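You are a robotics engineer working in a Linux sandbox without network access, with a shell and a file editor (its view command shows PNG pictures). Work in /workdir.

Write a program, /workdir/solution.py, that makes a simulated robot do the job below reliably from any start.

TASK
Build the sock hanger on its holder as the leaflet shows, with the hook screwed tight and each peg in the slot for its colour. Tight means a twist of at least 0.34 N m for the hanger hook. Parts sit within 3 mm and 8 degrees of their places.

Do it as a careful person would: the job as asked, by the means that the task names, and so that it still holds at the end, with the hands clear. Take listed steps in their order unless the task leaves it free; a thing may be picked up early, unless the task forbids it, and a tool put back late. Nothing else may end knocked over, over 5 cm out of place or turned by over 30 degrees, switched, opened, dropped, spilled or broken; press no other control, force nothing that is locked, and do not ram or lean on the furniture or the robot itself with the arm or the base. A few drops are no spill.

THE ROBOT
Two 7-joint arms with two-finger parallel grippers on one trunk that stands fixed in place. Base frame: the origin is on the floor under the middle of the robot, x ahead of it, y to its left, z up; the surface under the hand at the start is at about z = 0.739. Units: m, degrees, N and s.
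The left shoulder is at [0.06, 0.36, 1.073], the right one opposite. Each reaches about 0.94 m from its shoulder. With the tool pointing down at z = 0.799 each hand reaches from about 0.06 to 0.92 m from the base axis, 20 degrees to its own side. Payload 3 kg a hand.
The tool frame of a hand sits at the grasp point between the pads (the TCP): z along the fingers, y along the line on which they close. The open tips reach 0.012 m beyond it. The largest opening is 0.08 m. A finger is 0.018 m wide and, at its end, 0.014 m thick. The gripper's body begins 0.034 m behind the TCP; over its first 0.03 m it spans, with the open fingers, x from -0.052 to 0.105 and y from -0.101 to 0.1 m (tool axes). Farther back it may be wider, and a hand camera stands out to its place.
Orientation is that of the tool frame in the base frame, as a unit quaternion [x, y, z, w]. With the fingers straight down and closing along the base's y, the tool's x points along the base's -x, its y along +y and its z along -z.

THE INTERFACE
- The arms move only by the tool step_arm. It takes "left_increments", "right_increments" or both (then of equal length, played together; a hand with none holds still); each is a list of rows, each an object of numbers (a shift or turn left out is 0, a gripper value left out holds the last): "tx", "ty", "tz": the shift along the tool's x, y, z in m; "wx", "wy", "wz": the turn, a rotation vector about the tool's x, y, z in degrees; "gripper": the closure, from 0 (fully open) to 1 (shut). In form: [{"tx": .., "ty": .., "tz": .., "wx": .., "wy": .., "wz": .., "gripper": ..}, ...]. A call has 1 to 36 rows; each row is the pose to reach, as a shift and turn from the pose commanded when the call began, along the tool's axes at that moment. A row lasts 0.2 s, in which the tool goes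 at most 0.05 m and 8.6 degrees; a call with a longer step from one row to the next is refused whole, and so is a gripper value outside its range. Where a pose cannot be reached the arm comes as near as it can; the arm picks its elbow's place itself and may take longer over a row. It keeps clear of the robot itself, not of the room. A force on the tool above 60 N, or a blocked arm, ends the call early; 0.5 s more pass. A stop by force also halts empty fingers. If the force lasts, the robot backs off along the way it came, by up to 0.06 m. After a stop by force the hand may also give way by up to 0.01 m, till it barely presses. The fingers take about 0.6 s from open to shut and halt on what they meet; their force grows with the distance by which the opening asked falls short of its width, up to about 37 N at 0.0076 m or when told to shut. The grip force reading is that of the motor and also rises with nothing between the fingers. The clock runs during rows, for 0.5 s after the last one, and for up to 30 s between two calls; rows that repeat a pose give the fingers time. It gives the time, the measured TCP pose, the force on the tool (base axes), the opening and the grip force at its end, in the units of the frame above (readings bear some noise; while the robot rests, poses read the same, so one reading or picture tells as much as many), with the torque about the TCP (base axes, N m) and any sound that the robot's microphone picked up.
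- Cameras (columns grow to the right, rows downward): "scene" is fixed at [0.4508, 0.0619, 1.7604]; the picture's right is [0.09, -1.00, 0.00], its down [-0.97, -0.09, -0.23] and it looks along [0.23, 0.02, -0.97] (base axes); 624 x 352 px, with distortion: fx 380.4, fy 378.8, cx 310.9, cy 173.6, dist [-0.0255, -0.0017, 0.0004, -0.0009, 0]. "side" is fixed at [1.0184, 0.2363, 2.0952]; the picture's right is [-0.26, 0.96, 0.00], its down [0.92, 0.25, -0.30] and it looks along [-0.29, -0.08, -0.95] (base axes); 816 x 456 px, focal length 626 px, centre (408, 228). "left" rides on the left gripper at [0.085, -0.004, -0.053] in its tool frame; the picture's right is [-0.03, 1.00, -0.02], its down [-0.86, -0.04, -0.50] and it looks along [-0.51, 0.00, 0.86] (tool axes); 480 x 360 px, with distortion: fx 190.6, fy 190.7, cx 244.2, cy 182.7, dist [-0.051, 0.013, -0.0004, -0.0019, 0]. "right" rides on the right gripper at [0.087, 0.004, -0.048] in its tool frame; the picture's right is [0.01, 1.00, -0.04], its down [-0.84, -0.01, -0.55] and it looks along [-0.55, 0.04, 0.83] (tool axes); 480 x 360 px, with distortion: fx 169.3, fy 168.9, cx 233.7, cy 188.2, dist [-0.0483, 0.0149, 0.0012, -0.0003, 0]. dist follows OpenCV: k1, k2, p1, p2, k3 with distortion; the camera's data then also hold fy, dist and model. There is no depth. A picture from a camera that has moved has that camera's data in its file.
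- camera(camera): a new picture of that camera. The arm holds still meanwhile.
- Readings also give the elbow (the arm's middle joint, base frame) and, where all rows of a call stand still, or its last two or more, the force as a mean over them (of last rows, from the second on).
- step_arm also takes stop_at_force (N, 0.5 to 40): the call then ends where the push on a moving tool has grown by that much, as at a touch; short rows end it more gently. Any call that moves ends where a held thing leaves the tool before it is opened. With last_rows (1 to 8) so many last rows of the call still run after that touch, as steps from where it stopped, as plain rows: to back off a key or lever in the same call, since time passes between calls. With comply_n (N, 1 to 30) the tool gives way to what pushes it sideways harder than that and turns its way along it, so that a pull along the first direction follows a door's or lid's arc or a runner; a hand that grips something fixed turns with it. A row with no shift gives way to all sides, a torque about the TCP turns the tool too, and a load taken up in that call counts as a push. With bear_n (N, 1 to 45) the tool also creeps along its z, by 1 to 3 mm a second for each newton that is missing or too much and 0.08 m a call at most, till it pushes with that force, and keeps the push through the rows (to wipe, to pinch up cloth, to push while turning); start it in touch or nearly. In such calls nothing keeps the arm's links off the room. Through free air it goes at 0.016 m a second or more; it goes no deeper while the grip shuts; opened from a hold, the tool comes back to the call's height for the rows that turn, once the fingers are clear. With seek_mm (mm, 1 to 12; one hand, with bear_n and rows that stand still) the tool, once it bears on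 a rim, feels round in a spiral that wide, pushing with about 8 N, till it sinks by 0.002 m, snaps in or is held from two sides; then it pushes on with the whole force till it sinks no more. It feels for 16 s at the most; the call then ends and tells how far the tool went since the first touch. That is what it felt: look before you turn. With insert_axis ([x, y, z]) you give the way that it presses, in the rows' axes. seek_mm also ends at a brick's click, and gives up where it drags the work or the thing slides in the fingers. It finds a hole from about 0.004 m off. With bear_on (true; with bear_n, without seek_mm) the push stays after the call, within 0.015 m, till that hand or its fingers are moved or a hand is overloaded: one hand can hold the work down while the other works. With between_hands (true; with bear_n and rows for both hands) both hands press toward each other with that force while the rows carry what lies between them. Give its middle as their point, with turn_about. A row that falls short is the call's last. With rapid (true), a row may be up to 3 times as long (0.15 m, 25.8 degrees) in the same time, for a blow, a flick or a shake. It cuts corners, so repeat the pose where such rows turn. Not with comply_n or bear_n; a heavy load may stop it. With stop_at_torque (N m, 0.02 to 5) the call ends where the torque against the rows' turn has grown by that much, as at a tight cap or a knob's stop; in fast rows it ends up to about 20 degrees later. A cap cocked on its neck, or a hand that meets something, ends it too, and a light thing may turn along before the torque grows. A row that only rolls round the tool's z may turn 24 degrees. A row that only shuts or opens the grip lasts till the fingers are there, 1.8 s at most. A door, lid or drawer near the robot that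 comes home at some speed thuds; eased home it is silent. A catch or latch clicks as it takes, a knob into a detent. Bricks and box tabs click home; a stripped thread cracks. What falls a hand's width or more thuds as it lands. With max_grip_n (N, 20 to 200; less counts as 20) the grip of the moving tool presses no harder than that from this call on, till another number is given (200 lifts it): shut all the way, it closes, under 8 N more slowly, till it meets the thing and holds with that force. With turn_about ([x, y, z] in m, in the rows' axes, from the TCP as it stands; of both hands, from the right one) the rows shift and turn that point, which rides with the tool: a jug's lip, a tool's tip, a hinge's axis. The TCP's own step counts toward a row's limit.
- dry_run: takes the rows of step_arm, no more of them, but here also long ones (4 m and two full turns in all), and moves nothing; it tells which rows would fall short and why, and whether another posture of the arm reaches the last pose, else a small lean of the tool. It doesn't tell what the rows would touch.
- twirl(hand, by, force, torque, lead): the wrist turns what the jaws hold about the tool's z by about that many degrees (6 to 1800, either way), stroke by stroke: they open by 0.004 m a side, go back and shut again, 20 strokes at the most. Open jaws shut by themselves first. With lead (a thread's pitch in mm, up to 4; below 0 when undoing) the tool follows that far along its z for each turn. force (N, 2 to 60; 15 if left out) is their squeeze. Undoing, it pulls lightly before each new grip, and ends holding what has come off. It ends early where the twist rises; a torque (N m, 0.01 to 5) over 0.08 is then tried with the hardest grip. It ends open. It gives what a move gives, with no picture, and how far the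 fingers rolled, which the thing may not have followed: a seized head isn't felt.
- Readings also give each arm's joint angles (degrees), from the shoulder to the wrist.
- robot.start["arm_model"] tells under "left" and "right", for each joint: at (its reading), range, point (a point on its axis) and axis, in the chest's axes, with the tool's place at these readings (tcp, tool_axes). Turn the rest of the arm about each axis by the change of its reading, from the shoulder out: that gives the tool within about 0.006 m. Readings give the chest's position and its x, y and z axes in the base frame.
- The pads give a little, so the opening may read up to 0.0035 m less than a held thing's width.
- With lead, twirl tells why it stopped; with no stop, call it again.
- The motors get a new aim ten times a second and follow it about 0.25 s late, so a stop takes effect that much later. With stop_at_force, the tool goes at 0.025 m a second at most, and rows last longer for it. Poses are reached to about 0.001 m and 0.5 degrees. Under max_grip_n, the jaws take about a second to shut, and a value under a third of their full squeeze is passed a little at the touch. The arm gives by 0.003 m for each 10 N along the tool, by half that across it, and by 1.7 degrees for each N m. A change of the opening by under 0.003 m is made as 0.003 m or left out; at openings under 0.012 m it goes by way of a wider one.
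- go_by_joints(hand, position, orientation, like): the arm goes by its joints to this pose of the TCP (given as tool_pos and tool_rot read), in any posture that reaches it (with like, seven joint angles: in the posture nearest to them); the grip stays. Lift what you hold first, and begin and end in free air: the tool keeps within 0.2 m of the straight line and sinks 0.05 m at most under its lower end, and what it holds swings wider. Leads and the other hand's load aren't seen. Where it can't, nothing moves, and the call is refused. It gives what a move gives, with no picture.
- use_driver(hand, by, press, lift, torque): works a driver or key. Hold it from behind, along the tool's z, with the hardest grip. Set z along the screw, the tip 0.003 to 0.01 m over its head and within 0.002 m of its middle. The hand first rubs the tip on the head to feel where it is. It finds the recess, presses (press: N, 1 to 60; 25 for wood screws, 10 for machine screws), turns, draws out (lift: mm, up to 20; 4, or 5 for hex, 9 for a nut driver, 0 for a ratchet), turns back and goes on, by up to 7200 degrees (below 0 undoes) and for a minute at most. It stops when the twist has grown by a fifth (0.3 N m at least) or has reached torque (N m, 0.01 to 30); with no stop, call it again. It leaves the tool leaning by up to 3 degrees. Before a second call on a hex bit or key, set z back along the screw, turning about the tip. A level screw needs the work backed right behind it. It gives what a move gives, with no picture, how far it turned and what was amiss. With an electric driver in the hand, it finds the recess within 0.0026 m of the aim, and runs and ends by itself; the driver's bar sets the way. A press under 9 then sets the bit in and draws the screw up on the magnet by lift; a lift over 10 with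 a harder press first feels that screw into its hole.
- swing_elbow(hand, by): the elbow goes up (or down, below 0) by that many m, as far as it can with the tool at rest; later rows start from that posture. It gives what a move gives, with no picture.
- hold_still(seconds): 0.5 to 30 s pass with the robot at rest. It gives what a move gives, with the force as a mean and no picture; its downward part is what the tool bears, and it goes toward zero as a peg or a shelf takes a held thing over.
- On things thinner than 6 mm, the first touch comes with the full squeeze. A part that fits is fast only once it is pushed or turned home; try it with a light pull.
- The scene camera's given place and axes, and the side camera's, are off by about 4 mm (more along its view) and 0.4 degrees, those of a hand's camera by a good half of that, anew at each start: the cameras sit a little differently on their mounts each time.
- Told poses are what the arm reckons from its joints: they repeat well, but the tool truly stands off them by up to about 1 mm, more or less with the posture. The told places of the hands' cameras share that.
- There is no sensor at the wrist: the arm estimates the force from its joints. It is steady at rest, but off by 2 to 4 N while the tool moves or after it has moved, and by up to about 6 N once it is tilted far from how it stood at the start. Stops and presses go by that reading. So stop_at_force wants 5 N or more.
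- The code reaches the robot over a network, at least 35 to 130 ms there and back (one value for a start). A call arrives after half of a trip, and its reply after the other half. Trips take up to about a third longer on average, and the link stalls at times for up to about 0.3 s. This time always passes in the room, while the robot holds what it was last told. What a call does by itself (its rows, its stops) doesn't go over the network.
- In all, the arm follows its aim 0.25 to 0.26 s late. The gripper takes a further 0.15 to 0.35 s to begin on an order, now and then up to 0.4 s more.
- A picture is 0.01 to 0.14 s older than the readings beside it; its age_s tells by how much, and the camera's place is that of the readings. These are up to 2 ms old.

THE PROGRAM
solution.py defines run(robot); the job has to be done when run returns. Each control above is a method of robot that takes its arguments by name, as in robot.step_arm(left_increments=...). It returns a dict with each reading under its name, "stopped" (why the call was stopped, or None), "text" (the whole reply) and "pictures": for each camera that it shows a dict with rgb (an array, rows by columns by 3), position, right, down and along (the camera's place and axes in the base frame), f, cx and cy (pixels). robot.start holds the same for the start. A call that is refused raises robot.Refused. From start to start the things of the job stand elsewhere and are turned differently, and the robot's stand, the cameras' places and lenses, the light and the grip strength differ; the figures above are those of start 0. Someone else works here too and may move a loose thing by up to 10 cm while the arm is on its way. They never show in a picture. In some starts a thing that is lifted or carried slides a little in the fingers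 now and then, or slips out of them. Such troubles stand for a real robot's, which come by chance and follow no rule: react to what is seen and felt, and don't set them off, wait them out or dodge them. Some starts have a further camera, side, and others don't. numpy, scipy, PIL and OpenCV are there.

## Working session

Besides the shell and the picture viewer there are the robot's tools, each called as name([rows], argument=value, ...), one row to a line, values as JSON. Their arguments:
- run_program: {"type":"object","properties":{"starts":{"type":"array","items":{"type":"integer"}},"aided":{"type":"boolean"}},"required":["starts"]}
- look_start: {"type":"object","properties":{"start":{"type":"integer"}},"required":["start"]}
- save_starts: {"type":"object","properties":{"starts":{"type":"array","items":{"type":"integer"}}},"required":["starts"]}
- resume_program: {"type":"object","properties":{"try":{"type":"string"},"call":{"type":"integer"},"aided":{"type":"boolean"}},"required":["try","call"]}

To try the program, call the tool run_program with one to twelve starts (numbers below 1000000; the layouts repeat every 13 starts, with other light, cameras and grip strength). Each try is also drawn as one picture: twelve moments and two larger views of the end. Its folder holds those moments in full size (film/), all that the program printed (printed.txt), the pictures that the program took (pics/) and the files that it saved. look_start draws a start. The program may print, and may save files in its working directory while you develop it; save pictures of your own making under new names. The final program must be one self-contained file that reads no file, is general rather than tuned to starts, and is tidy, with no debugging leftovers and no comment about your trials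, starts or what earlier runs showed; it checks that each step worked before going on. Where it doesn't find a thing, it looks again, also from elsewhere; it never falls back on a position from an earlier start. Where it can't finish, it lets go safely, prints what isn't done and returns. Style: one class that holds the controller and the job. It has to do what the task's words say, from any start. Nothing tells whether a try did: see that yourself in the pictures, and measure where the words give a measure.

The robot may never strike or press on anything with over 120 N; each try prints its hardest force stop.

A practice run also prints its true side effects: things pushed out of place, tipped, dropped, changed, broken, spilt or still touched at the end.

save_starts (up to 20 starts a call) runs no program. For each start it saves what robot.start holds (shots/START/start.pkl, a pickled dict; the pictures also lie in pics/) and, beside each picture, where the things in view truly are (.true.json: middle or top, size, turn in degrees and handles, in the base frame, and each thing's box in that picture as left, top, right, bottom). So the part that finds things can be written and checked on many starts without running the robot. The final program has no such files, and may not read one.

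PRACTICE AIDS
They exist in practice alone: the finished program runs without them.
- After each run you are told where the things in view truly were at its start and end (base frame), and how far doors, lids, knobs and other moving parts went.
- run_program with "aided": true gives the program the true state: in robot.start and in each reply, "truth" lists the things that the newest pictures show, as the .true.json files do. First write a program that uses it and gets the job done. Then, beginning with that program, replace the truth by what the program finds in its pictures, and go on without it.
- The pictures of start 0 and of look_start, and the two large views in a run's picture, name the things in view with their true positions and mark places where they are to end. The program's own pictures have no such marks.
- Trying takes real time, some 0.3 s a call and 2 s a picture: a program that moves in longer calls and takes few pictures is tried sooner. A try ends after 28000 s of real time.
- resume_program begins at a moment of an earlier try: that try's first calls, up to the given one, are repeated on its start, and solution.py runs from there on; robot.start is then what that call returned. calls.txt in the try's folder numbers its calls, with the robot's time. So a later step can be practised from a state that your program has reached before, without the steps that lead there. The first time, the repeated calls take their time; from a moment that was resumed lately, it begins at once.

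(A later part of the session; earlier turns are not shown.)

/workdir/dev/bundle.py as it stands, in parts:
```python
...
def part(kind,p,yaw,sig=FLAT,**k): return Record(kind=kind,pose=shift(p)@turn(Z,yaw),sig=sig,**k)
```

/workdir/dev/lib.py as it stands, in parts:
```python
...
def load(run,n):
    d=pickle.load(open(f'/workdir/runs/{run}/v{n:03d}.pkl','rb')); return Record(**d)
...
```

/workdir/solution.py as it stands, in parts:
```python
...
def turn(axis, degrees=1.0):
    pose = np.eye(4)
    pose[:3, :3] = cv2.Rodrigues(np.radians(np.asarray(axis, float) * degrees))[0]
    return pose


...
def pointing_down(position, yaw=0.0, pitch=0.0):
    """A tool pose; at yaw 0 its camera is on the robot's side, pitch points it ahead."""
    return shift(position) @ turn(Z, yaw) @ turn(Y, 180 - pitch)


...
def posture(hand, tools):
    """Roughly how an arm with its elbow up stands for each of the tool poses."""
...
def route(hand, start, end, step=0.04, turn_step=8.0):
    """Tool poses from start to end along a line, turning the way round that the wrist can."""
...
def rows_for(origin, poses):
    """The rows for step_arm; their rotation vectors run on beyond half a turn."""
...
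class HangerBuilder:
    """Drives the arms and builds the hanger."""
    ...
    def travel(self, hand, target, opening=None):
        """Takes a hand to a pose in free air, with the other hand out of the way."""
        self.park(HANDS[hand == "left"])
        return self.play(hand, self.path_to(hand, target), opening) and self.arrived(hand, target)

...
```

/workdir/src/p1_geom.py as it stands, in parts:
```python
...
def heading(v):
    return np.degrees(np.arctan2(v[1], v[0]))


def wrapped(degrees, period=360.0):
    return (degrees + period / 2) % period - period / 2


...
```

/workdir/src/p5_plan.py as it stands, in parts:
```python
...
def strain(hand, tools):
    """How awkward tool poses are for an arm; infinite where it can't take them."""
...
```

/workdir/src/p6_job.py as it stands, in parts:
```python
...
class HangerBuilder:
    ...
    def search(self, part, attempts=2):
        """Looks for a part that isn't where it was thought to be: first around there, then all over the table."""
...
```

```bash
cd /workdir && dev/lg 015_start13 "^ *square_up" 3000 190 | grep -v "PIC\|look_at\|refit holder\|g36\|g80" | sed 's/ d \[[^]]*\] \[[^]]*\]//; s/Tz [-0-9.]* //; s/ t[0-9]* / /' | grep -v "^ #[0-9]* [lr] [0-9]*r \[" | head -75
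```

```text
 square_up
 refit hub 0.82 n41 /1 (704.7 100.6 789.1|y50.2 t0.0) TRUE d[-0.7 0.4 -0.1] y-129.0 t0
 refit arm 0.86 n292 /8 (755.0 162.9 805.9|y50.4 t0.0) TRUE d[ 1. 0.1 -0. ] y51.0 t0
 refit arm 0.85 n311 /8 (639.7 148.9 805.9|y143.8 t0.0) TRUE d[ 0.3 0.1 -0. ] y144.0 t0
 refit arm 0.87 n325 /8 (654.0 38.3 805.9|y-128.5 t0.0) TRUE d[ 0. -0.3 -0. ] y-129.0 t0
 refit arm 0.81 n250 /8 (763.5 47.2 805.9|y-42.6 t0.0) TRUE d[ 0.5 -0.2 -0. ] y-43.0 t0
 swing arm 2
 #492 l 8r {'saf': 9} [655.1 137.7 826.6] F [-0.1, 1.4, 0.1] w36.0/0 
 #493 l 1r g22 [655.3 137.7 826.9] F [0.7, 2.3, 0.1] w22.1/0 
 #494 l 1r {'saf': 10} [655.9 138.3 827.1] F [0.0, 1.7, -1.5] w22.1/0 
 #495 l 2r {'saf': 10} [658. 140.9 827. ] F [-3.3, 0.8, 0.1] w22.1/2 
 #496 l 1r {'saf': 10} [657.4 140.2 826.9] F [-2.0, 1.6, 0.0] w22.1/0 
 refit hub 0.83 n35 /1 (704.8 100.2 789.1|y47.8 t0.0) TRUE d[-0.8 0.8 -0.1] y-132.0 t0
 refit arm 0.89 n242 /8 (758.6 159.7 805.9|y47.3 t0.0) TRUE d[ 0.4 0.3 -0. ] y47.0 t0
 refit arm 0.89 n226 /8 (642.9 152.2 805.9|y140.6 t0.0) TRUE d[ 0.1 0.8 -0. ] y140.0 t0
 refit arm 0.85 n218 /8 (650.6 40.7 805.9|y-131.9 t0.0) TRUE d[-0.6 0.3 -0. ] y-132.0 t0
 refit arm 0.86 n238 /8 (760.3 43.7 805.9|y-46.3 t0.0) TRUE d[ 0.7 -0.7 -0. ] y-46.0 t0
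 swing arm 4
 refit hub 0.69 n29 /1 (705.1 100.2 789.1|y47.8 t0.0) TRUE d[-1.1 0.8 -0.1] y-132.0 t0
 refit arm 0.90 n243 /8 (758.8 159.3 805.9|y47.2 t0.0) TRUE d[ 0.2 0.7 -0. ] y47.0 t0
 refit arm 0.85 n211 /8 (643.2 152.0 805.9|y140.5 t0.0) TRUE d[-0.2 1. -0. ] y140.0 t0
 refit arm 0.89 n228 /8 (650.9 40.7 805.9|y-131.9 t0.0) TRUE d[-0.9 0.3 -0. ] y-132.0 t0
 refit arm 0.88 n242 /8 (760.4 43.5 805.9|y-46.3 t0.0) TRUE d[ 0.6 -0.5 -0. ] y-46.0 t0
 swing arm 4
 #506 l 9r {'saf': 9} [736.4 67.7 832.2] F [-1.3, 1.7, -1.2] w35.7/0 
 #507 l 1r g22 [736.6 67.8 832.1] F [-1.1, 1.8, -1.1] w22.4/0 
 #508 l 2r {'saf': 10} [739.7 71.7 832.3] F [-3.9, -0.4, -0.2] w22.8/2 
 #509 l 2r {'saf': 10} [738.4 70.4 832.2] F [-0.3, 2.6, -1.0] w22.4/0 
 #510 l 1r {'saf': 10} [740.1 70.8 832.3] F [0.2, 2.3, -1.4] w22.4/0 
 refit hub 0.83 n35 /1 (705.6 100.4 789.1|y49.4 t0.0) TRUE d[-1.6 0.6 -0.1] y-128.0 t0
 refit arm 0.90 n248 /8 (754.5 163.6 805.9|y51.4 t0.0) TRUE d[ 0.5 0.4 -0. ] y52.0 t0
 refit arm 0.82 n203 /8 (639.6 147.9 805.9|y144.6 t0.0) TRUE d[-0.6 0.1 -0. ] y145.0 t0
 refit arm 0.87 n233 /8 (655.4 37.3 805.9|y-127.7 t0.0) TRUE d[-0.4 -0.3 -0. ] y-128.0 t0
 refit arm 0.86 n223 /8 (764.5 48.2 805.9|y-42.0 t0.0) TRUE d[ 0.5 -0.2 -0. ] y-42.0 t0
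 swing arm 2
 #518 l 9r {'saf': 9} [655.1 136.2 826.7] F [0.6, 2.1, -0.2] w35.7/0 
 #519 l 1r g22 [655.2 136.3 826.8] F [-0.7, 2.0, -0.4] w22.4/0 
 #520 l 1r {'saf': 10} [656.8 137.5 828.3] F [-2.0, 0.6, 0.2] w22.4/0 
 #521 l 2r {'saf': 10} [658.8 140.7 827.5] F [-1.6, -0.8, -0.3] w22.8/1 
 #522 l 1r {'saf': 10} [657.7 140.3 827.3] F [0.0, 1.0, -0.4] w22.4/0 
 refit hub 0.71 n30 /1 (704.9 100.1 789.1|y47.9 t0.0) TRUE d[-0.9 0.9 -0.1] y-132.0 t0
 refit arm 0.91 n245 /8 (758.6 159.5 805.9|y47.4 t0.0) TRUE d[ 0.4 0.5 -0. ] y47.0 t0
 refit arm 0.87 n218 /8 (643.0 152.2 805.9|y140.4 t0.0) TRUE d[-0. 0.8 -0. ] y140.0 t0
 refit arm 0.84 n213 /8 (650.7 40.9 805.9|y-131.9 t0.0) TRUE d[-0.7 0.1 -0. ] y-132.0 t0
 refit arm 0.89 n245 /8 (760.2 43.7 805.9|y-46.2 t0.0) TRUE d[ 0.8 -0.7 -0. ] y-46.0 t0
 swing arm 4
 #530 l 8r {'saf': 9} [736. 68.7 831.7] F [0.7, 1.6, -1.2] w36.0/0 
 #531 l 1r g22 [736.1 68.6 832.2] F [0.0, 1.9, -2.0] w22.1/0 
 #532 l 2r {'saf': 10} [738.9 70.7 832. ] F [-3.9, 0.9, -0.7] w22.4/1 
 #533 l 2r {'saf': 10} [739. 70.2 832.1] F [-0.3, 2.2, 0.9] w22.1/0 
 #534 l 1r {'saf': 10} [739.6 70.5 832.3] F [-3.0, -0.4, -0.1] w22.4/1 
 refit hub 0.79 n33 /1 (706.0 100.3 789.1|y48.4 t0.0) TRUE d[-2. 0.7 -0.1] y-129.0 t0
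 refit arm 0.89 n245 /8 (756.0 162.3 805.9|y50.4 t0.0) TRUE d[ 0. 0.7 -0. ] y50.0 t0
 refit arm 0.83 n204 /8 (640.8 148.7 805.9|y143.7 t0.0) TRUE d[-0.8 0.3 -0. ] y144.0 t0
 refit arm 0.88 n234 /8 (654.7 37.9 805.9|y-128.7 t0.0) TRUE d[-0.7 0.1 -0. ] y-129.0 t0
 refit arm 0.89 n235 /8 (764.1 46.9 805.9|y-42.8 t0.0) TRUE d[-0.1 0.1 -0. ] y-43.0 t0
 swing arm 2
 #542 l 9r {'saf': 9} [656. 137. 827.] F [-0.5, 2.3, -0.8] w36.0/0 
 #543 l 1r g22 [656. 137.1 827. ] F [-0.3, 2.7, -0.7] w22.1/0 
 #544 l 1r {'saf': 10} [656.9 137.8 827.3] F [-0.7, 2.0, 0.0] w22.1/0 
 #545 l 2r {'saf': 10} [658.7 140.2 827.3] F [-3.1, 0.0, -0.6] w22.1/2 
 #546 l 1r {'saf': 10} [658.1 139.7 827.3] F [-0.1, 2.5, 1.3] w21.8/0 
 refit hub 0.75 n33 /1 (706.1 101.5 789.1|y47.0 t0.0) TRUE d[-2.1 -0.5 -0.1] y-132.0 t0
 refit arm 0.91 n243 /8 (758.6 159.6 805.9|y47.2 t0.0) TRUE d[ 0.4 0.4 -0. ] y47.0 t0
 refit arm 0.84 n216 /8 (642.9 152.4 805.9|y140.4 t0.0) TRUE d[ 0.1 0.6 -0. ] y140.0 t0
 refit arm 0.87 n223 /8 (650.5 41.0 805.9|y-131.9 t0.0) TRUE d[-0.5 0. -0. ] y-132.0 t0
 refit arm 0.87 n242 /8 (760.1 43.8 805.9|y-46.3 t0.0) TRUE d[ 0.9 -0.8 -0. ] y-46.0 t0
 swing arm 4
 refit hub 0.77 n34 /1 (706.7 101.6 789.1|y46.9 t0.0) TRUE d[-2.7 -0.6 -0.1] y-132.0 t0
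 refit arm 0.89 n242 /8 (758.9 159.6 805.9|y47.3 t0.0) TRUE d[ 0.1 0.4 -0. ] y47.0 t0
 refit arm 0.86 n220 /8 (643.2 152.3 805.9|y140.5 t0.0) TRUE d[-0.2 0.7 -0. ] y140.0 t0
 refit arm 0.86 n219 /8 (650.9 40.8 805.9|y-131.9 t0.0) TRUE d[-0.9 0.2 -0. ] y-132.0 t0
 refit arm 0.87 n242 /8 (760.6 43.8 805.9|y-46.2 t0.0) TRUE d[ 0.4 -0.8 -0. ] y-46.0 t0
 swing arm 4
 refit hub 0.71 n32 /1 (707.0 101.4 789.1|y46.6 t0.0) TRUE d[-3. -0.4 -0.1] y-132.0 t0
```

```bash
cd /workdir/dev && python - <<'E'
from lib import *
run='015_start13'
N=len(glob.glob(f'/workdir/runs/{run}/v*.pkl'))
last=None
for n in range(16,N):
    d=load(run,n); h=d.state['holder'].pose; out={}
    for x in d.truth:
        r=np.array(x['centre'])-h[:3,3]
        if 'arm' in x['name'] and 0.07<r[2]<0.085: k=int(round(wrapped(heading(r)-heading(h[:3,0]))/90))%4; out[k]=int(round(wrapped(x['yaw']-50-90*k)))
        if 'hub' in x['name']: out['h']=int(round(wrapped(x['yaw']-50,90)))
    s=[out.get(k,'.') for k in ('h',0,1,2,3)]
    ld=d.state['load']
    print(n,(ld.part.kind if ld else '')[:1],''.join('%3s'%a for a in s),end=' | ' if n%5 else '\n')
E
grep -n "do_step\|=screw\|^ *tighten" ../runs/015_start13/log.txt; grep -n "PIC 3[0-9]\|PIC 4[0-2]" ../runs/015_start13/log.txt | tr -s ' ' | tr '\n' ' '
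```

```text
16    0  .  .  .  . | 17    0  .  .  .  . | 18 a   0  .  .  .  . | 19    0  0  .  .  . | 20    0  0  .  .  .
21 a   0  0  .  .  . | 22    0 -1  0  .  . | 23    0 -1  0  .  . | 24 a   0 -1  0  .  . | 25    0 -1  0  0  .
26    0 -1  0  0  . | 27 a   0 -1  0  0  . | 28    0 -1  0  0  0 | 29    0 -1  0  0  0 | 30 h   0 -1  0  0  0
31    0 -1  0  0  0 | 32 h   0 -1  0  0  0 | 33    0  0  0 -1 -1 | 34    0 -1  1  0 -2 | 35    0  0  2  0 -4
36    0  0  2  0 -4 | 37   -2 -1  1 -1 -6 | 38   -2 -1  1 -1 -6 | 39 p  -2 -1  1 -1 -6 | 40   -2 -1  1 -1 -6
41   -2 -1  1 -1 -6 | 42 p  -2 -1  1 -1 -6 | 43   -2 -1  1 -1 -6 | 44   -2 -1  1 -1 -6 | 45 p  -2 -1  1 -1 -6
46 p  -2 -1  1 -1 -6 | 47   -2 -1  1 -1 -6 | 48   -2 -1  1 -1 -6 | 49 p  -2 -1  1 -1 -6 | 50   -2 -1  1 -1 -5
51   -2 -1  1 -1 -5 | 52 p  -2 -1  1 -1 -5 | 53 p  -2 -1  1 -1 -5 | 54   -1 -1  2 -1 -5 | 55    0  0  3  0 -4
56    0  0  3  0 -4 | 57 p   0  0  3  0 -4 | 58    0  0  3  0 -4 | 59    0  0  3  0 -4 | 60 p   0  0  3  0 -4
61 p   0  0  3  0 -4 | 62    1  1  3  1 -3 | 63    1  1  3  1 -3 | 64 p   1  1  3  1 -3 | 65 p   1  1  3  1 -3
66    1  1  3  1 -3 | 67    1  1  3  1 -3 | 68 p   1  1  3  1 -3 | 69    0  0  3  1 -4 | 70    1  0  4  1 -3
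71    1  0  4  1 -3 | 72 p   1  0  4  1 -3 | 73    1  1  4  1 -3 | 74    1  1  4  1 -3 | 75 p   1  1  4  1 -3
76    1  0  4  1 -3 | 77    1  0  4  1 -3 | 78 p   1  0  4  1 -3 | 79    1  1  4  1 -3 | 80    1  1  4  1 -3
81   -2 -3  0 -2 -6 | 82   -2 -3  0 -2 -6 | 83    2  2  5  2 -2 | 84   -2 -3  0 -2 -6 | 85    1  0  4  1 -3
86   -2 -3  0 -2 -6 | 87   -2 -3  0 -2 -6 | 88   -2 -3  0 -2 -6 | 92:  do_step [hub]
140:  do_step [4]
326:  =do_step None cpu5.3
327:  do_step [hook]
422:        tighten left 0.19
517:        tighten left 0.185
529:      =screw True 
540:  do_step [4]
742:  =do_step None cpu8.4
743:  do_step [4]
975:  =do_step None cpu13.5
976:  do_step [4]
1190:  =do_step None cpu13.0
353: PIC 30 left 375: PIC 31 left 393: PIC 32 left 417: PIC 33 left 463: PIC 34 left 484: PIC 35 left 505: PIC 36 left 533: PIC 37 left 549: PIC 38 right 566: PIC 39 right 582: PIC 40 right 599: PIC 41 left 617: PIC 42 left 
```

```bash
cd /workdir/dev && cat > yaws.py <<'E'
from lib import *
for run in sys.argv[1:]:
    N=len(glob.glob(f'/workdir/runs/{run}/v*.pkl')); last=None; print(run)
    for n in range(N):
        d=load(run,n); out={}
        if not d.parts or not d.truth: continue
        h=d.parts[0].pose; y0=heading(h[:3,0])
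        for x in d.truth:
            r=np.array(x['centre'])-h[:3,3]
            if 'arm' in x['name'] and 0.07<r[2]<0.085: k=int(round(wrapped(heading(r)-y0)/90))%4; out[k]=int(round(wrapped(x['yaw']-y0-90*k)))
            if 'hub' in x['name'] and r[2]>0.05: out['h']=int(round(wrapped(x['yaw']-y0,90)))
        s=[out.get(k,'.') for k in ('h',0,1,2,3)]
        pegs=sum('peg' in x['name'] and np.linalg.norm((np.array(x['centre'])-h[:3,3])[:2])<0.135 for x in d.truth)
        if s!=last: print('%d p%d:'%(n,pegs),' '.join('%s'%a for a in s),end=' | ')
        last=s
    print()
E
python yaws.py 011_start0 011_start1 011_start2 011_start3 012_start0 013_start0 014_start0; sed -n 393,532p ../runs/015_start13/log.txt | sed 's/  */ /g; s/ q \[[^]]*\]//; s/STOP stopped in row \([0-9]*\).*/STOP\1/; s/{.stop_at_torque.: 0.3}/T/' | grep -v "g60\|g0\|PIC" | cut -c1-110 | awk 'NR<45 || NR>85'
```

```text
011_start0
5 p0: . . . . . | 15 p0: -1 . . . . | 16 p0: -2 . . . . | 19 p0: 0 -2 . . . | 22 p0: 0 -2 . . -2 | 25 p0: 0 0 -1 . 0 | 28 p0: 0 0 -1 -2 0 | 34 p0: 0 1 -1 -2 0 | 35 p0: -2 2 -1 -3 1 | 36 p0: -1 2 -1 -4 1 | 37 p0: 0 2 -2 -4 2 | 38 p0: -2 1 -2 -4 2 | 
011_start1
5 p0: . . . . . | 15 p0: 0 . . . . | 16 p0: -2 . . . . | 19 p0: 0 . . -2 . | 21 p0: 0 . . -1 . | 23 p0: 0 -2 . -2 . | 26 p0: 0 -2 . -2 -1 | 31 p0: 0 -2 . -1 0 | 
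011_start2
5 p0: . . . . . | 
011_start3
5 p0: . . . . . | 
012_start0
0 p0: -2 1 -2 -4 2 | 2 p0: 1 5 2 0 5 | 3 p0: 2 5 2 0 6 | 4 p0: 1 5 2 -1 5 | 5 p0: 2 5 2 0 5 | 8 p1: -2 1 -2 -4 0 | 18 p2: 2 6 2 0 4 | 37 p4: 1 6 1 -1 3 | 
013_start0
0 p0: -2 1 -2 -4 2 | 6 p1: -2 . . . . | 7 p1: -1 3 0 -3 3 | 8 p1: -2 . . . . | 9 p1: -2 1 -2 -5 2 | 10 p1: -2 . . . . | 11 p1: -1 2 -1 -4 3 | 12 p1: -2 . . . . | 13 p1: -1 2 -1 -4 2 | 
014_start0
0 p0: -2 1 -2 -4 2 | 6 p2: -2 2 -1 -4 2 | 9 p3: -2 1 -1 -4 2 | 12 p4: -2 1 -2 -4 2 | 
 held hook 0.91 n134 /1 d [-1.5 -0.9 1.5] [ 0.3 -0.8 -0. ] (703.4 100.5 851.1|y-160.1 t1.3) 
 refit hub 0.89 n32 /1 d [ 0.4 -0. 0. ] [ 0. -0. -0.4] (704.5 101.3 789.1|y49.6 t0.0) TRUE d[-0.5 -0.3 -0.1] y
 #136 l 2r [707.2 103. 919.4] F [1.0, 0.0, 0.9] Tz 0.16 w6.5/62 t246 
 =aim (707.0 102.5 897.7|y-160.4 t179.1) 
 insert move[0.2 left hook/teal(704.7 101.5 849.9|y-160.2 t0.2) grip(0.0 0.0 71.1|y-0.0 t180.0) end(704.5 101.
 press left (707.0 102.5 909.8|y-160.4 t179.1) 7
 #137 l 2r {'stop_at_force': 7} [707.3 103.3 913.9] F [-0.5, -0.3, -1.3] Tz 0.18 w6.5/62 t247 
 #138 l 6r {'stop_at_force': 7.166666666666667} [707.7 102.9 909. ] F [-0.8, 1.3, 0.9] Tz 0.16 w6.5/62 t249 ST
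 =press -0.0007529 
 =insert True 
 =deliver True 
 screw move[0.2 left hook/teal(705.5 101.5 839.4|y-160.2 t0.3) grip(0.0 0.0 71.1|y-0.0 t180.0) end(704.5 101.3
 #139 l 20r T [703.3 98.4 908.1] F [-0.1, -0.5, 3.2] Tz 0.21 w6.5/62 t256 
 #140 l 5r T [701.3 100.1 907.7] F [-1.7, -2.0, 2.9] Tz 0.29 w6.5/62 t257 
 #142 l 20r [705.3 100.7 908.8] F [0.5, 1.1, 1.9] Tz 0.18 w59.8/0 t264 
 #143 l 3r [706.5 101.5 909.6] F [0.1, 0.7, 0.1] Tz 0.08 w59.8/0 t265 
 #145 l 20r T [704.3 99.2 908.6] F [-4.3, -3.8, 3.5] Tz 0.16 w6.5/62 t272 
 #146 l 4r T [704. 101.1 908.5] F [-5.6, -1.5, 3.3] Tz 0.19 w6.5/62 t274 
 #148 l 20r [706.5 102.3 908.1] F [0.9, 1.4, 0.0] Tz 0.14 w60.2/0 t280 
 #149 l 3r [706.6 102.1 908.6] F [1.0, 0.8, 0.2] Tz 0.09 w60.2/0 t282 
 refit hook 0.73 n137 /1 d [-0.4 -0.7 -1.8] [ 0. -0. 0.1] (705.1 100.7 836.0|y-166.9 t0.0) 
 #151 l 1r [706.5 102.2 906.4] F [1.1, 1.7, 0.0] Tz 0.1 w60.2/0 t283 
 #153 l 20r T [706. 102.2 906.5] F [-0.5, 0.9, 0.6] Tz 0.21 w6.5/62 t285 STOP3
 tighten left 0.19
 #154 l 1r [705.8 101.7 905.9] F [-0.7, 1.1, -0.1] Tz 0.19 w6.5/62 t286 
 #155 l 1r [705.7 101.7 905.9] F [-0.4, 0.3, 0.3] Tz 0.16 w6.5/62 t287 
 #156 l 1r [705.7 101.9 906.1] F [0.9, 0.8, 0.3] Tz 0.17 w6.5/62 t288 
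 #157 l 1r [705.7 102. 906.1] F [1.0, 0.3, 0.2] Tz 0.15 w6.5/62 t288 
 #158 l 1r [705.7 101.9 906. ] F [0.8, 0.6, 0.5] Tz 0.17 w6.5/62 t289 
 #159 l 1r [705.8 101.9 906. ] F [0.8, -0.6, -0.1] Tz 0.19 w6.5/62 t290 
 #160 l 1r [705.8 101.9 906. ] F [0.9, -0.2, -1.1] Tz 0.18 w6.5/63 t291 
 #161 l 1r [705.8 101.8 906. ] F [1.5, -0.1, -0.3] Tz 0.15 w6.5/62 t292 
 #162 l 1r [705.8 101.8 906. ] F [0.7, 1.0, 0.2] Tz 0.12 w6.5/62 t292 
 #163 l 1r [706.2 102.1 906. ] F [1.4, 1.2, 0.2] Tz 0.14 w6.5/62 t293 
 #164 l 1r [706. 101.7 906. ] F [0.4, 0.5, -0.4] Tz 0.14 w6.5/62 t294 
 #165 l 1r [706. 101.6 906. ] F [0.1, 0.1, -0.9] Tz 0.15 w6.5/62 t295 
 #166 l 1r [706. 101.5 905.9] F [-0.7, 0.8, -0.7] Tz 0.17 w6.5/62 t296 
 #167 l 1r [706. 101.5 905.9] F [-1.3, 0.8, 0.3] Tz 0.15 w6.5/62 t296 
 #168 l 1r [706. 101.4 905.9] F [-1.2, 1.6, 0.7] Tz 0.19 w6.5/62 t297 
 #169 l 1r [706. 101.3 905.9] F [0.8, 0.8, 0.1] Tz 0.2 w6.5/62 t298 
 #170 l 1r [705.7 101.7 906. ] F [1.7, -1.4, 0.4] Tz 0.18 w6.5/62 t299 
 #171 l 1r [706.1 101.2 905.9] F [2.1, -1.1, -0.3] Tz 0.19 w6.5/62 t300 
 #172 l 1r [705.7 101.6 906. ] F [1.3, -0.4, 0.3] Tz 0.2 w6.5/62 t301 
 #173 l 1r [706. 101.3 905.9] F [2.1, -0.4, 0.7] Tz 0.15 w6.5/62 t301 
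 #231 l 20r [707.5 103.6 899.9] F [-0.2, 0.6, -0.6] Tz 0.09 w59.8/0 t432 
 #232 l 3r [706.8 102.8 899.5] F [0.3, 1.3, -0.1] Tz 0.11 w59.8/0 t434 
 refit hook 0.88 n165 /1 d [-0.7 -0.9 0.1] [ 0. -0. -0.3] (704.8 100.5 829.5|y-167.6 t0.0) 
 #234 l 1r [706.6 102.8 900.5] F [1.5, 1.5, -1.5] Tz 0.12 w59.8/0 t434 
 #236 l 20r T [704. 98.8 899.7] F [-4.9, -2.8, 2.2] Tz 0.13 w6.5/62 t441 
 #237 l 4r T [703.6 100.3 899.7] F [-8.2, -0.7, 5.5] Tz 0.21 w6.5/62 t442 
 #239 l 20r [707.3 103.1 898.7] F [0.7, 0.8, -0.5] Tz 0.12 w59.8/0 t449 
 #240 l 3r [707. 103.1 898.7] F [-1.3, 1.0, 0.5] Tz 0.24 w59.8/0 t450 
 #242 l 20r T [703.6 99.7 898.6] F [-7.9, -2.5, 1.6] Tz 0.54 w6.5/62 t457 
 #243 l 4r T [703. 99.7 898.1] F [-1.1, 0.4, -0.4] Tz 0.17 w6.5/62 t458 STOP3
 tighten left 0.185
 #244 l 1r [702.8 99.6 897.9] F [0.1, 0.3, 0.1] Tz 0.16 w6.5/62 t459 
 #245 l 1r [703.3 99.6 898. ] F [-2.0, 1.5, 0.7] Tz 0.24 w6.5/62 t459 
 #246 l 1r [702.9 99.7 897.9] F [-0.3, 2.0, 0.4] Tz 0.24 w6.5/62 t460 
 #247 l 1r [702.6 99.7 897.9] F [-1.4, 1.4, 1.4] Tz 0.21 w6.5/62 t461 
 #248 l 1r [702.7 99.7 897.9] F [-4.2, 2.6, 1.7] Tz 0.73 w6.5/62 t462 
 #249 l 1r [702.7 99.7 898. ] F [-4.1, 2.4, 1.8] Tz 0.65 w6.5/62 t463 
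 #250 l 1r [702.7 99.7 898. ] F [-4.1, 2.4, 1.9] Tz 0.62 w6.5/62 t463 
 #251 l 1r [702.8 99.7 898. ] F [-4.1, 2.2, 1.6] Tz 0.79 w6.5/62 t464 
 #252 l 1r [702.8 99.7 898. ] F [-4.0, 2.1, 1.7] Tz 0.74 w6.5/62 t465 
 #253 l 1r [702.8 99.7 898.1] F [-4.1, 2.1, 1.8] Tz 0.68 w6.5/61 t466 
 =tighten True 
 =screw True 
 let_go
 #254 l 1r g26 [703.6 99. 898. ] F [-1.1, 1.0, 0.4] Tz 0.14 w26.5/0 t467 
 #255 l 4r [703.5 99.6 943. ] F [-1.0, 2.3, -0.9] Tz 0.17 w26.5/0 t468 
```

```bash
cd /workdir
cat > dev/x.py <<'E'

def build(self):
    rng = np.random.default_rng(int(1e4 * abs(self.reading["left_tool_pos"][0])))
    out = []
    self.travel("left", pointing_down((0.65, 0.3, 0.98)))
    for n in range(350):
        lean = rng.uniform(20, 100); az = rng.uniform(-180, 180)
        p = (rng.uniform(0.55, 0.92), rng.uniform(-0.05, 0.55), rng.uniform(0.76, 0.88))
        T = pointing_down(p, az, lean) @ turn(Z, rng.uniform(0, 360))
        if n % 2: T = pointing_down(p, az, lean) @ turn(Z, 180 * rng.integers(2))
        if posture("left", T).stretch > 0.73: continue
        rows = rows_for(self.aims["left"], route("left", self.aims["left"], T, 0.1, 20))
        try: d = self.robot.r.dry_run(left_increments=rows)
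        except Exception as e: d = {"text": "EXC " + str(e)}
        out.append((T, {k: v for k, v in d.items() if k != "pictures"}))
    pickle.dump((out, self.robot.start["arm_model"], self.reading["left_joint angles"], self.aims["left"]), open("dry.pkl", "wb"))
HangerBuilder.build = build
E
cat src/p*.py dev/debug.py dev/x.py > solution.py
```

```text
(no output)
```

run_program(starts=[0,1,2,3,4,5], aided=true)

```text
start 0: the program ran to its end; ended at 16 s after 229 calls; force stops 0; side effects: none; picture: runs/018_start0/film.png
truly, at the start (base frame, m): hanger hub middle [0.749, 0.234, 0.765], turned -135.0 degrees; hanger arm middle [0.534, 0.34, 0.75], turned -63.0 degrees; hanger arm middle [0.687, 0.351, 0.75], turned -71.0 degrees; hanger arm middle [0.811, 0.422, 0.75], turned -56.0 degrees; hanger arm middle [0.625, 0.178, 0.75], turned 76.0 degrees; hanger peg middle [0.604, -0.134, 0.786], turned 95.0 degrees; hanger peg middle [0.652, -0.173, 0.786], turned 95.0 degrees; hanger peg middle [0.814, -0.14, 0.786], turned 97.0 degrees; hanger peg middle [0.645, -0.087, 0.786], turned -86.0 degrees; hanger peg middle [0.853, -0.091, 0.786], turned 97.0 degrees; hanger peg middle [0.6, -0.091, 0.786], turned 95.0 degrees; hanger peg middle [0.803, -0.054, 0.786], turned 97.0 degrees; hanger peg middle [0.859, -0.134, 0.786], turned 97.0 degrees; hanger peg middle [0.649, -0.13, 0.786], turned 95.0 degrees; hanger peg middle [0.848, -0.049, 0.786], turned -79.0 degrees; hanger peg middle [0.608, -0.177, 0.786], turned 92.0 degrees
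truly, at the end (base frame, m): hanger hub middle [0.749, 0.234, 0.765], turned -135.0 degrees; hanger arm middle [0.534, 0.34, 0.75], turned -63.0 degrees; hanger arm middle [0.687, 0.351, 0.75], turned -71.0 degrees; hanger arm middle [0.811, 0.422, 0.75], turned -56.0 degrees; hanger arm middle [0.625, 0.178, 0.75], turned 76.0 degrees; hanger peg middle [0.604, -0.134, 0.786], turned 95.0 degrees; hanger peg middle [0.652, -0.173, 0.786], turned 95.0 degrees; hanger peg middle [0.814, -0.14, 0.786], turned 97.0 degrees; hanger peg middle [0.645, -0.087, 0.786], turned -86.0 degrees; hanger peg middle [0.853, -0.091, 0.786], turned 97.0 degrees; hanger peg middle [0.6, -0.091, 0.786], turned 95.0 degrees; hanger peg middle [0.803, -0.054, 0.786], turned 97.0 degrees; hanger peg middle [0.859, -0.134, 0.786], turned 97.0 degrees; hanger peg middle [0.649, -0.13, 0.786], turned 95.0 degrees; hanger peg middle [0.848, -0.049, 0.786], turned -79.0 degrees; hanger peg middle [0.608, -0.177, 0.786], turned 92.0 degrees

start 1: the program ran to its end; ended at 36 s after 237 calls; force stops 0; side effects: none; picture: runs/018_start1/film.png
truly, at the start (base frame, m): hanger hub middle [0.57, 0.006, 0.759], turned -115.0 degrees; hanger arm middle [0.604, 0.226, 0.744], turned 10.0 degrees; hanger arm middle [0.73, 0.341, 0.744], turned -104.0 degrees; hanger arm middle [0.593, 0.365, 0.744], turned 54.0 degrees; hanger arm middle [0.758, 0.108, 0.744], turned -86.0 degrees; hanger peg middle [0.629, -0.137, 0.781], turned 108.0 degrees; hanger peg middle [0.702, -0.208, 0.781], turned 108.0 degrees; hanger peg middle [0.784, -0.134, 0.781], turned 104.0 degrees; hanger peg middle [0.657, -0.223, 0.781], turned 108.0 degrees; hanger peg middle [0.806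, -0.221, 0.781], turned 104.0 degrees; hanger peg middle [0.643, -0.18, 0.781], turned 108.0 degrees; hanger peg middle [0.84, -0.166, 0.781], turned 104.0 degrees; hanger peg middle [0.795, -0.178, 0.781], turned 104.0 degrees; hanger peg middle [0.688, -0.165, 0.781], turned 108.0 degrees; hanger peg middle [0.83, -0.123, 0.781], turned 104.0 degrees; hanger peg middle [0.674, -0.123, 0.781], turned 108.0 degrees
truly, at the end (base frame, m): hanger hub middle [0.57, 0.006, 0.759], turned -115.0 degrees; hanger arm middle [0.604, 0.226, 0.744], turned 10.0 degrees; hanger arm middle [0.73, 0.341, 0.744], turned -104.0 degrees; hanger arm middle [0.593, 0.365, 0.744], turned 54.0 degrees; hanger arm middle [0.758, 0.108, 0.744], turned -86.0 degrees; hanger peg middle [0.629, -0.137, 0.781], turned 108.0 degrees; hanger peg middle [0.702, -0.208, 0.781], turned 108.0 degrees; hanger peg middle [0.784, -0.134, 0.781], turned 104.0 degrees; hanger peg middle [0.657, -0.223, 0.781], turned 108.0 degrees; hanger peg middle [0.806, -0.221, 0.781], turned 104.0 degrees; hanger peg middle [0.643, -0.18, 0.781], turned 108.0 degrees; hanger peg middle [0.84, -0.166, 0.781], turned 104.0 degrees; hanger peg middle [0.795, -0.178, 0.781], turned 104.0 degrees; hanger peg middle [0.688, -0.165, 0.781], turned 108.0 degrees; hanger peg middle [0.83, -0.123, 0.781], turned 104.0 degrees; hanger peg middle [0.674, -0.123, 0.781], turned 108.0 degrees

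start 2: the program ran to its end; ended at 24 s after 231 calls; force stops 0; side effects: none; picture: runs/018_start2/film.png
truly, at the start (base frame, m): hanger hub middle [0.923, 0.543, 0.763], turned 104.0 degrees; hanger arm middle [0.65, 0.357, 0.748], turned 82.0 degrees; hanger arm middle [0.772, 0.506, 0.748], turned -87.0 degrees; hanger arm middle [0.576, 0.253, 0.748], turned -40.0 degrees; hanger arm middle [0.702, 0.337, 0.748], turned 81.0 degrees; hanger peg middle [0.588, -0.095, 0.784], turned 95.0 degrees; hanger peg middle [0.637, -0.135, 0.784], turned 95.0 degrees; hanger peg middle [0.751, -0.102, 0.784], turned 57.0 degrees; hanger peg middle [0.634, -0.091, 0.784], turned 95.0 degrees; hanger peg middle [0.813, -0.09, 0.784], turned 57.0 degrees; hanger peg middle [0.592, -0.138, 0.784], turned 93.0 degrees; hanger peg middle [0.789, -0.126, 0.784], turned -123.0 degrees; hanger peg middle [0.765, -0.163, 0.784], turned 57.0 degrees; hanger peg middle [0.641, -0.178, 0.784], turned 95.0 degrees; hanger peg middle [0.727, -0.138, 0.784], turned 57.0 degrees; hanger peg middle [0.596, -0.182, 0.784], turned 95.0 degrees
truly, at the end (base frame, m): hanger hub middle [0.923, 0.543, 0.763], turned 104.0 degrees; hanger arm middle [0.65, 0.357, 0.748], turned 82.0 degrees; hanger arm middle [0.772, 0.506, 0.748], turned -87.0 degrees; hanger arm middle [0.576, 0.253, 0.748], turned -40.0 degrees; hanger arm middle [0.702, 0.337, 0.748], turned 81.0 degrees; hanger peg middle [0.588, -0.095, 0.784], turned 95.0 degrees; hanger peg middle [0.637, -0.135, 0.784], turned 95.0 degrees; hanger peg middle [0.751, -0.102, 0.784], turned 57.0 degrees; hanger peg middle [0.634, -0.091, 0.784], turned 95.0 degrees; hanger peg middle [0.813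, -0.09, 0.784], turned 57.0 degrees; hanger peg middle [0.592, -0.138, 0.784], turned 93.0 degrees; hanger peg middle [0.789, -0.126, 0.784], turned -123.0 degrees; hanger peg middle [0.765, -0.163, 0.784], turned 57.0 degrees; hanger peg middle [0.641, -0.178, 0.784], turned 95.0 degrees; hanger peg middle [0.727, -0.138, 0.784], turned 57.0 degrees; hanger peg middle [0.596, -0.182, 0.784], turned 95.0 degrees

start 3: the program ran to its end; ended at 27 s after 236 calls; force stops 0; side effects: none; picture: runs/018_start3/film.png
truly, at the start (base frame, m): hanger hub middle [0.835, 0.515, 0.758], turned -158.0 degrees; hanger arm middle [0.884, 0.251, 0.742], turned -165.0 degrees; hanger arm middle [0.635, 0.142, 0.742], turned 175.0 degrees; hanger arm middle [0.669, 0.292, 0.742], turned 12.0 degrees; hanger arm middle [0.784, 0.345, 0.742], turned -76.0 degrees; hanger peg middle [0.603, -0.166, 0.78], turned 74.0 degrees; hanger peg middle [0.624, -0.265, 0.78], turned 74.0 degrees; hanger peg middle [0.804, -0.192, 0.78], turned 59.0 degrees; hanger peg middle [0.636, -0.222, 0.78], turned 74.0 degrees; hanger peg middle [0.781, -0.23, 0.78], turned -119.0 degrees; hanger peg middle [0.591, -0.209, 0.78], turned 74.0 degrees; hanger peg middle [0.828, -0.153, 0.78], turned 59.0 degrees; hanger peg middle [0.821, -0.255, 0.78], turned 59.0 degrees; hanger peg middle [0.648, -0.178, 0.78], turned 74.0 degrees; hanger peg middle [0.868, -0.178, 0.78], turned 59.0 degrees; hanger peg middle [0.578, -0.252, 0.78], turned 74.0 degrees
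truly, at the end (base frame, m): hanger hub middle [0.835, 0.515, 0.758], turned -158.0 degrees; hanger arm middle [0.884, 0.251, 0.742], turned -165.0 degrees; hanger arm middle [0.635, 0.142, 0.742], turned 175.0 degrees; hanger arm middle [0.669, 0.292, 0.742], turned 12.0 degrees; hanger arm middle [0.784, 0.345, 0.742], turned -76.0 degrees; hanger peg middle [0.603, -0.166, 0.78], turned 74.0 degrees; hanger peg middle [0.624, -0.265, 0.78], turned 74.0 degrees; hanger peg middle [0.804, -0.192, 0.78], turned 59.0 degrees; hanger peg middle [0.636, -0.222, 0.78], turned 74.0 degrees; hanger peg middle [0.781, -0.23, 0.78], turned -119.0 degrees; hanger peg middle [0.591, -0.209, 0.78], turned 74.0 degrees; hanger peg middle [0.828, -0.153, 0.78], turned 59.0 degrees; hanger peg middle [0.821, -0.255, 0.78], turned 59.0 degrees; hanger peg middle [0.648, -0.178, 0.78], turned 74.0 degrees; hanger peg middle [0.868, -0.178, 0.78], turned 59.0 degrees; hanger peg middle [0.578, -0.252, 0.78], turned 74.0 degrees

start 4: the program ran to its end; ended at 18 s after 219 calls; force stops 0; side effects: none; picture: runs/018_start4/film.png
truly, at the start (base frame, m): hanger hub middle [0.623, 0.379, 0.761], turned 153.0 degrees; hanger arm middle [0.55, 0.267, 0.746], turned 84.0 degrees; hanger arm middle [0.728, 0.228, 0.746], turned -125.0 degrees; hanger arm middle [0.766, 0.1, 0.746], turned -83.0 degrees; hanger arm middle [0.819, 0.314, 0.746], turned -85.0 degrees; hanger peg middle [0.662, -0.227, 0.782], turned 78.0 degrees; hanger peg middle [0.688, -0.323, 0.782], turned -105.0 degrees; hanger peg middle [0.811, -0.234, 0.782], turned 75.0 degrees; hanger peg middle [0.707, -0.237, 0.782], turned -99.0 degrees; hanger peg middle [0.822,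 -0.192, 0.782], turned 75.0 degrees; hanger peg middle [0.653, -0.27, 0.782], turned 78.0 degrees; hanger peg middle [0.834, -0.149, 0.782], turned 75.0 degrees; hanger peg middle [0.866, -0.204, 0.782], turned 75.0 degrees; hanger peg middle [0.697, -0.28, 0.782], turned 78.0 degrees; hanger peg middle [0.878, -0.161, 0.782], turned 75.0 degrees; hanger peg middle [0.643, -0.313, 0.782], turned 78.0 degrees
truly, at the end (base frame, m): hanger hub middle [0.623, 0.379, 0.761], turned 153.0 degrees; hanger arm middle [0.55, 0.267, 0.746], turned 84.0 degrees; hanger arm middle [0.728, 0.228, 0.746], turned -125.0 degrees; hanger arm middle [0.766, 0.1, 0.746], turned -83.0 degrees; hanger arm middle [0.819, 0.314, 0.746], turned -85.0 degrees; hanger peg middle [0.662, -0.227, 0.782], turned 78.0 degrees; hanger peg middle [0.688, -0.323, 0.782], turned -105.0 degrees; hanger peg middle [0.811, -0.234, 0.782], turned 75.0 degrees; hanger peg middle [0.707, -0.237, 0.782], turned -99.0 degrees; hanger peg middle [0.822, -0.192, 0.782], turned 75.0 degrees; hanger peg middle [0.653, -0.27, 0.782], turned 78.0 degrees; hanger peg middle [0.834, -0.149, 0.782], turned 75.0 degrees; hanger peg middle [0.866, -0.204, 0.782], turned 75.0 degrees; hanger peg middle [0.697, -0.28, 0.782], turned 78.0 degrees; hanger peg middle [0.878, -0.161, 0.782], turned 75.0 degrees; hanger peg middle [0.643, -0.313, 0.782], turned 78.0 degrees

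start 5: the program ran to its end; ended at 16 s after 235 calls; force stops 0; side effects: none; picture: runs/018_start5/film.png
truly, at the start (base frame, m): hanger hub middle [0.625, 0.166, 0.772], turned -43.0 degrees; hanger arm middle [0.65, 0.345, 0.758], turned 62.0 degrees; hanger arm middle [0.822, 0.326, 0.758], turned -178.0 degrees; hanger arm middle [0.742, 0.128, 0.758], turned -79.0 degrees; hanger arm middle [0.788, 0.279, 0.758], turned 0.0 degrees; hanger peg middle [0.656, -0.166, 0.793], turned -95.0 degrees; hanger peg middle [0.693, -0.255, 0.793], turned 85.0 degrees; hanger peg middle [0.824, -0.264, 0.793], turned 99.0 degrees; hanger peg middle [0.701, -0.17, 0.793], turned 87.0 degrees; hanger peg middle [0.787, -0.313, 0.793], turned 99.0 degrees; hanger peg middle [0.652, -0.208, 0.793], turned 85.0 degrees; hanger peg middle [0.781, -0.271, 0.793], turned 99.0 degrees; hanger peg middle [0.831, -0.306, 0.793], turned -80.0 degrees; hanger peg middle [0.697, -0.213, 0.793], turned 85.0 degrees; hanger peg middle [0.774, -0.229, 0.793], turned 99.0 degrees; hanger peg middle [0.648, -0.251, 0.793], turned 85.0 degrees
truly, at the end (base frame, m): hanger hub middle [0.625, 0.166, 0.772], turned -43.0 degrees; hanger arm middle [0.65, 0.345, 0.758], turned 62.0 degrees; hanger arm middle [0.822, 0.326, 0.758], turned -178.0 degrees; hanger arm middle [0.742, 0.128, 0.758], turned -79.0 degrees; hanger arm middle [0.788, 0.279, 0.758], turned 0.0 degrees; hanger peg middle [0.656, -0.166, 0.793], turned -95.0 degrees; hanger peg middle [0.693, -0.255, 0.793], turned 85.0 degrees; hanger peg middle [0.824, -0.264, 0.793], turned 99.0 degrees; hanger peg middle [0.701, -0.17, 0.793], turned 87.0 degrees; hanger peg middle [0.787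, -0.313, 0.793], turned 99.0 degrees; hanger peg middle [0.652, -0.208, 0.793], turned 85.0 degrees; hanger peg middle [0.781, -0.271, 0.793], turned 99.0 degrees; hanger peg middle [0.831, -0.306, 0.793], turned -80.0 degrees; hanger peg middle [0.697, -0.213, 0.793], turned 85.0 degrees; hanger peg middle [0.774, -0.229, 0.793], turned 99.0 degrees; hanger peg middle [0.648, -0.251, 0.793], turned 85.0 degrees
```

```bash
cd /workdir/dev && cat > dry.py <<'E'
from lib import *
import re,collections
D=[]
for s in range(6):
    out,am,q0,T0=pickle.load(open(f'../runs/018_start{s}/dry.pkl','rb')); D+=out
E
python - <<'E'
from dry import *
print(len(D), D[0][1].keys())
c=collections.Counter(re.sub(r'[-0-9.,]+','#',d['text'])[-260:] for T,d in D)
for k,v in c.most_common(8): print(v,k)
print(D[1][1]['text'][:700]); print([(j['range']) for j in am['left']['joints']] if 'joints' in am['left'] else am['left'])
E
```

```text
1375 dict_keys(['stopped', 'text', 'every row is in reach', 'truth'])
1277 every row is in reach
34 left hand would fall short: row # (row #: joint # # at its end (# is at the shoulder); short by # m and # degrees; another posture of the arm reaches the last pose)
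17 left hand would fall short: row # (row #: the arm is stretched; short by # m and # degrees; no clear posture reaches the last pose from here; it does with the tool turned by [# # #] degrees about the base axes)
14 left hand would fall short: row # # (row #: joint # # at its end (# is at the shoulder); short by # m and # degrees; another posture of the arm reaches the last pose)
9 left hand would fall short: row # # (row #: joint # at its end (# is at the shoulder); short by # m and # degrees; another posture of the arm reaches the last pose)
7 left hand would fall short: row # (row #: joint # # at its end (# is at the shoulder); short by # m and # degrees; no clear posture reaches the last pose from here; it does with the tool turned by [# # #] degrees about the base axes)
4 left hand would fall short: row # (row #: joint # at its end (# is at the shoulder); short by # m and # degrees; another posture of the arm reaches the last pose)
4 left hand would fall short: row # (row #: joint # at its end (# is at the shoulder); short by # m and # degrees; no clear posture reaches the last pose from here; it does with the tool turned by [# # #] degrees about the base axes)
every row is in reach
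{'at': [6.38, 6.26, 3.83, 107.9, -0.45, 65.83, 10.35], 'range': [[-164.0, 164.0], [-99.0, 99.0], [-164.0, 164.0], [6.0, 174.0], [-164.0, 164.0], [-33.0, 179.0], [-209.0, 119.0]], 'point': [[0.06, 0.36, 0.0], [0.06, 0.36, 0.0], [0.0943, 0.3562, 0.3141], [0.175, 0.3416, 0.3051], [0.5529, 0.273, 0.2233], [0.5529, 0.273, 0.2233], [0.6395, 0.2572, 0.1164]], 'axis': [[0.0, 0.0, -1.0], [0.1111, 0.9938, 0.0], [-0.1084, 0.0121, -0.994], [0.1769, 0.9842, -0.0073], [-0.8976, 0.1644, 0.409], [0.1801, 0.9836, -0.0001], [-0.0004, 0.0002, 1.0]], 'slides': [False, False, False, False, False, False, False], 'tcp': [0.6396, 0.2572, 0.0164], 'tool_axes': [[-1.0, 0.0004, -0.0004], [0.0004, 1.0, -0.0002], [0.0004, -0.0002, -1.0]]}
```

```bash
cd /workdir/dev && rm -f ../tmp/a.png; python - <<'E'
from dry import *
T=np.array([t for t,d in D]); ok=np.array(['every row' in d['text'] for t,d in D]); a=posture('left',T); s=np.isfinite(strain('left',T))
print('model ok & ok',(s&ok).sum(),'model ok & fail',(s&~ok).sum(),'model no & ok',(~s&ok).sum(),'both no',(~s&~ok).sum())
lean=np.degrees(np.arccos(-T[:,2,2]))
for i in np.flatnonzero(~ok):
    t=D[i][1]['text']; m=re.search(r': (joint [0-9, ]+|the arm is stretched)',t[20:])
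    print('%s|st%d r%d b%d s%d l%d'%(m and m.group(1)[5:10].strip(),1000*a.stretch[i],a.roll[i],a.bend[i],a.sideways[i],lean[i]),end='; ')
print()
for lo in range(-100,0,15): m=(a.bend>lo)&(a.bend<=lo+15); print(lo,m.sum(),ok[m].mean().round(2) if m.any() else '')
for lo in range(705,730,3): m=(1000*a.stretch>lo)&(1000*a.stretch<=lo+3); print(lo,m.sum(),ok[m].mean().round(2) if m.any() else '')
E
```

```text
model ok & ok 700 model ok & fail 0 model no & ok 577 both no 98
5, 7|st641 r143 b-67 s42 l98; 2, 5|st466 r-156 b-59 s7 l67; 2, 7|st686 r175 b95 s59 l68; 2, 7|st475 r-175 b-74 s67 l86; 5, 7|st597 r-88 b-62 s10 l88; 5|st626 r-63 b-61 s6 l92; 2, 7|st597 r139 b-88 s62 l99; 5|st542 r-98 b-59 s10 l74; 2, 7|st722 r-175 b-199 s69 l94; 2, 7|st639 r133 b-43 s73 l84; rm is|st729 r121 b129 s47 l72; 2, 7|st606 r130 b-57 s49 l84; rm is|st725 r13 b16 s34 l53; rm is|st726 r-54 b82 s31 l34; 2, 5|st509 r54 b-57 s3 l64; 5|st486 r-101 b-88 s18 l88; rm is|st728 r128 b78 s44 l45; 2, 7|st712 r172 b118 s26 l63; rm is|st727 r-104 b98 s10 l21; rm is|st729 r-60 b129 s45 l72; rm is|st729 r-77 b71 s49 l49; 5, 7|st404 r152 b-100 s19 l96; 2, 6|st605 r140 b-63 s26 l89; rm is|st724 r135 b68 s32 l33; 5, 7|st466 r-160 b-95 s9 l87; 5|st396 r77 b-94 s5 l98; 5|st469 r-17 b-62 s9 l63; rm is|st729 r140 b-203 s44 l95; 2, 7|st641 r169 b80 s65 l70; 2, 7|st510 r165 b-50 s62 l79; rm is|st727 r10 b109 s70 l76; 2, 5|st424 r110 b-81 s29 l73; rm is|st726 r42 b85 s35 l36; 2, 7|st720 r-175 b101 s55 l61; rm is|st729 r136 b70 s22 l22; 2|st683 r130 b-47 s27 l87; 5, 7|st637 r162 b-60 s11 l96; 2, 5|st377 r-153 b-72 s7 l66; 5|st477 r166 b-102 s14 l99; 2, 7|st646 r173 b113 s56 l88; 2, 7|st729 r143 b143 s34 l84; 5|st395 r-110 b-98 s1 l86; 2, 7|st678 r164 b119 s20 l77; 2, 7|st687 r164 b109 s85 l88; 5|st666 r-101 b-54 s4 l96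; 5, 7|st420 r-140 b-88 s37 l84; rm is|st724 r94 b58 s27 l28; 2, 7|st631 r-160 b-77 s66 l95; rm is|st728 r-87 b92 s17 l24; 2, 6|st662 r127 b-50 s19 l87; 2, 6|st466 r140 b-95 s37 l94; rm is|st728 r-86 b85 s15 l21; 5, 7|st680 r139 b-66 s56 l96; 2, 7|st704 r176 b40 s74 l74; 2, 5|st669 r139 b-55 s15 l91; 5|st524 r58 b-88 s1 l82; 2, 5|st442 r-5 b-89 s7 l96; 2, 7|st636 r-146 b-202 s77 l98; rm is|st725 r-91 b73 s22 l23; rm is|st724 r-158 b110 s16 l41; 5|st505 r-69 b-55 s0 l63; 2, 5|st710 r-114 b-39 s3 l81; 5, 7|st352 r91 b-89 s27 l80; 5|st634 r146 b-64 s5 l98; 2, 5|st429 r167 b-63 s23 l69; 5|st539 r8 b-79 s6 l99; 2, 5|st388 r91 b-75 s19 l68; 2, 5|st425 r115 b-67 s40 l70; 5|st634 r163 b-53 s2 l80; 2, 5|st685 r144 b-50 s9 l84; rm is|st728 r162 b64 s19 l22; 2, 7|st439 r154 b-78 s55 l86; 2|st675 r158 b-42 s23 l77; 2, 5|st459 r98 b-64 s25 l66; 5|st557 r171 b-68 s4 l93; 5|st543 r91 b-50 s5 l62; 2, 7|st703 r131 b-41 s43 l86; 5, 7|st467 r127 b-79 s28 l85; 2, 5|st642 r-172 b-56 s2 l86; 2|st729 r142 b-198 s48 l99; 2, 7|st575 r134 b-65 s78 l88; 2, 7|st690 r-174 b-21 s36 l73; 2, 7|st533 r131 b-118 s76 l98; 2, 6|st509 r149 b-97 s67 l96; 5|st557 r90 b-77 s1 l86; 5|st465 r-33 b-87 s20 l85; 5, 7|st386 r113 b-83 s29 l76; rm is|st723 r96 b50 s38 l42; 5, 7|st440 r86 b-89 s9 l78; 5, 7|st591 r157 b-71 s16 l97; 2, 7|st572 r138 b-97 s67 l98; 5|st633 r128 b-58 s5 l90; 2, 5|st571 r97 b-47 s16 l69; 5, 7|st527 r-117 b-83 s31 l98; 5, 7|st424 r-147 b-77 s37 l82; 5, 7|st532 r-110 b-81 s21 l95; 5, 7|st460 r-118 b-71 s19 l76; 2, 5|st411 r108 b-88 s14 l82; 
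-100 41 0.63
-85 47 0.68
-70 84 0.75
-55 88 0.88
-40 89 0.99
-25 106 0.99
-10 117 1.0
705 14 1.0
708 20 0.95
711 22 0.95
714 15 1.0
717 18 1.0
720 18 0.89
723 11 0.45
726 12 0.33
729 7 0.0
```

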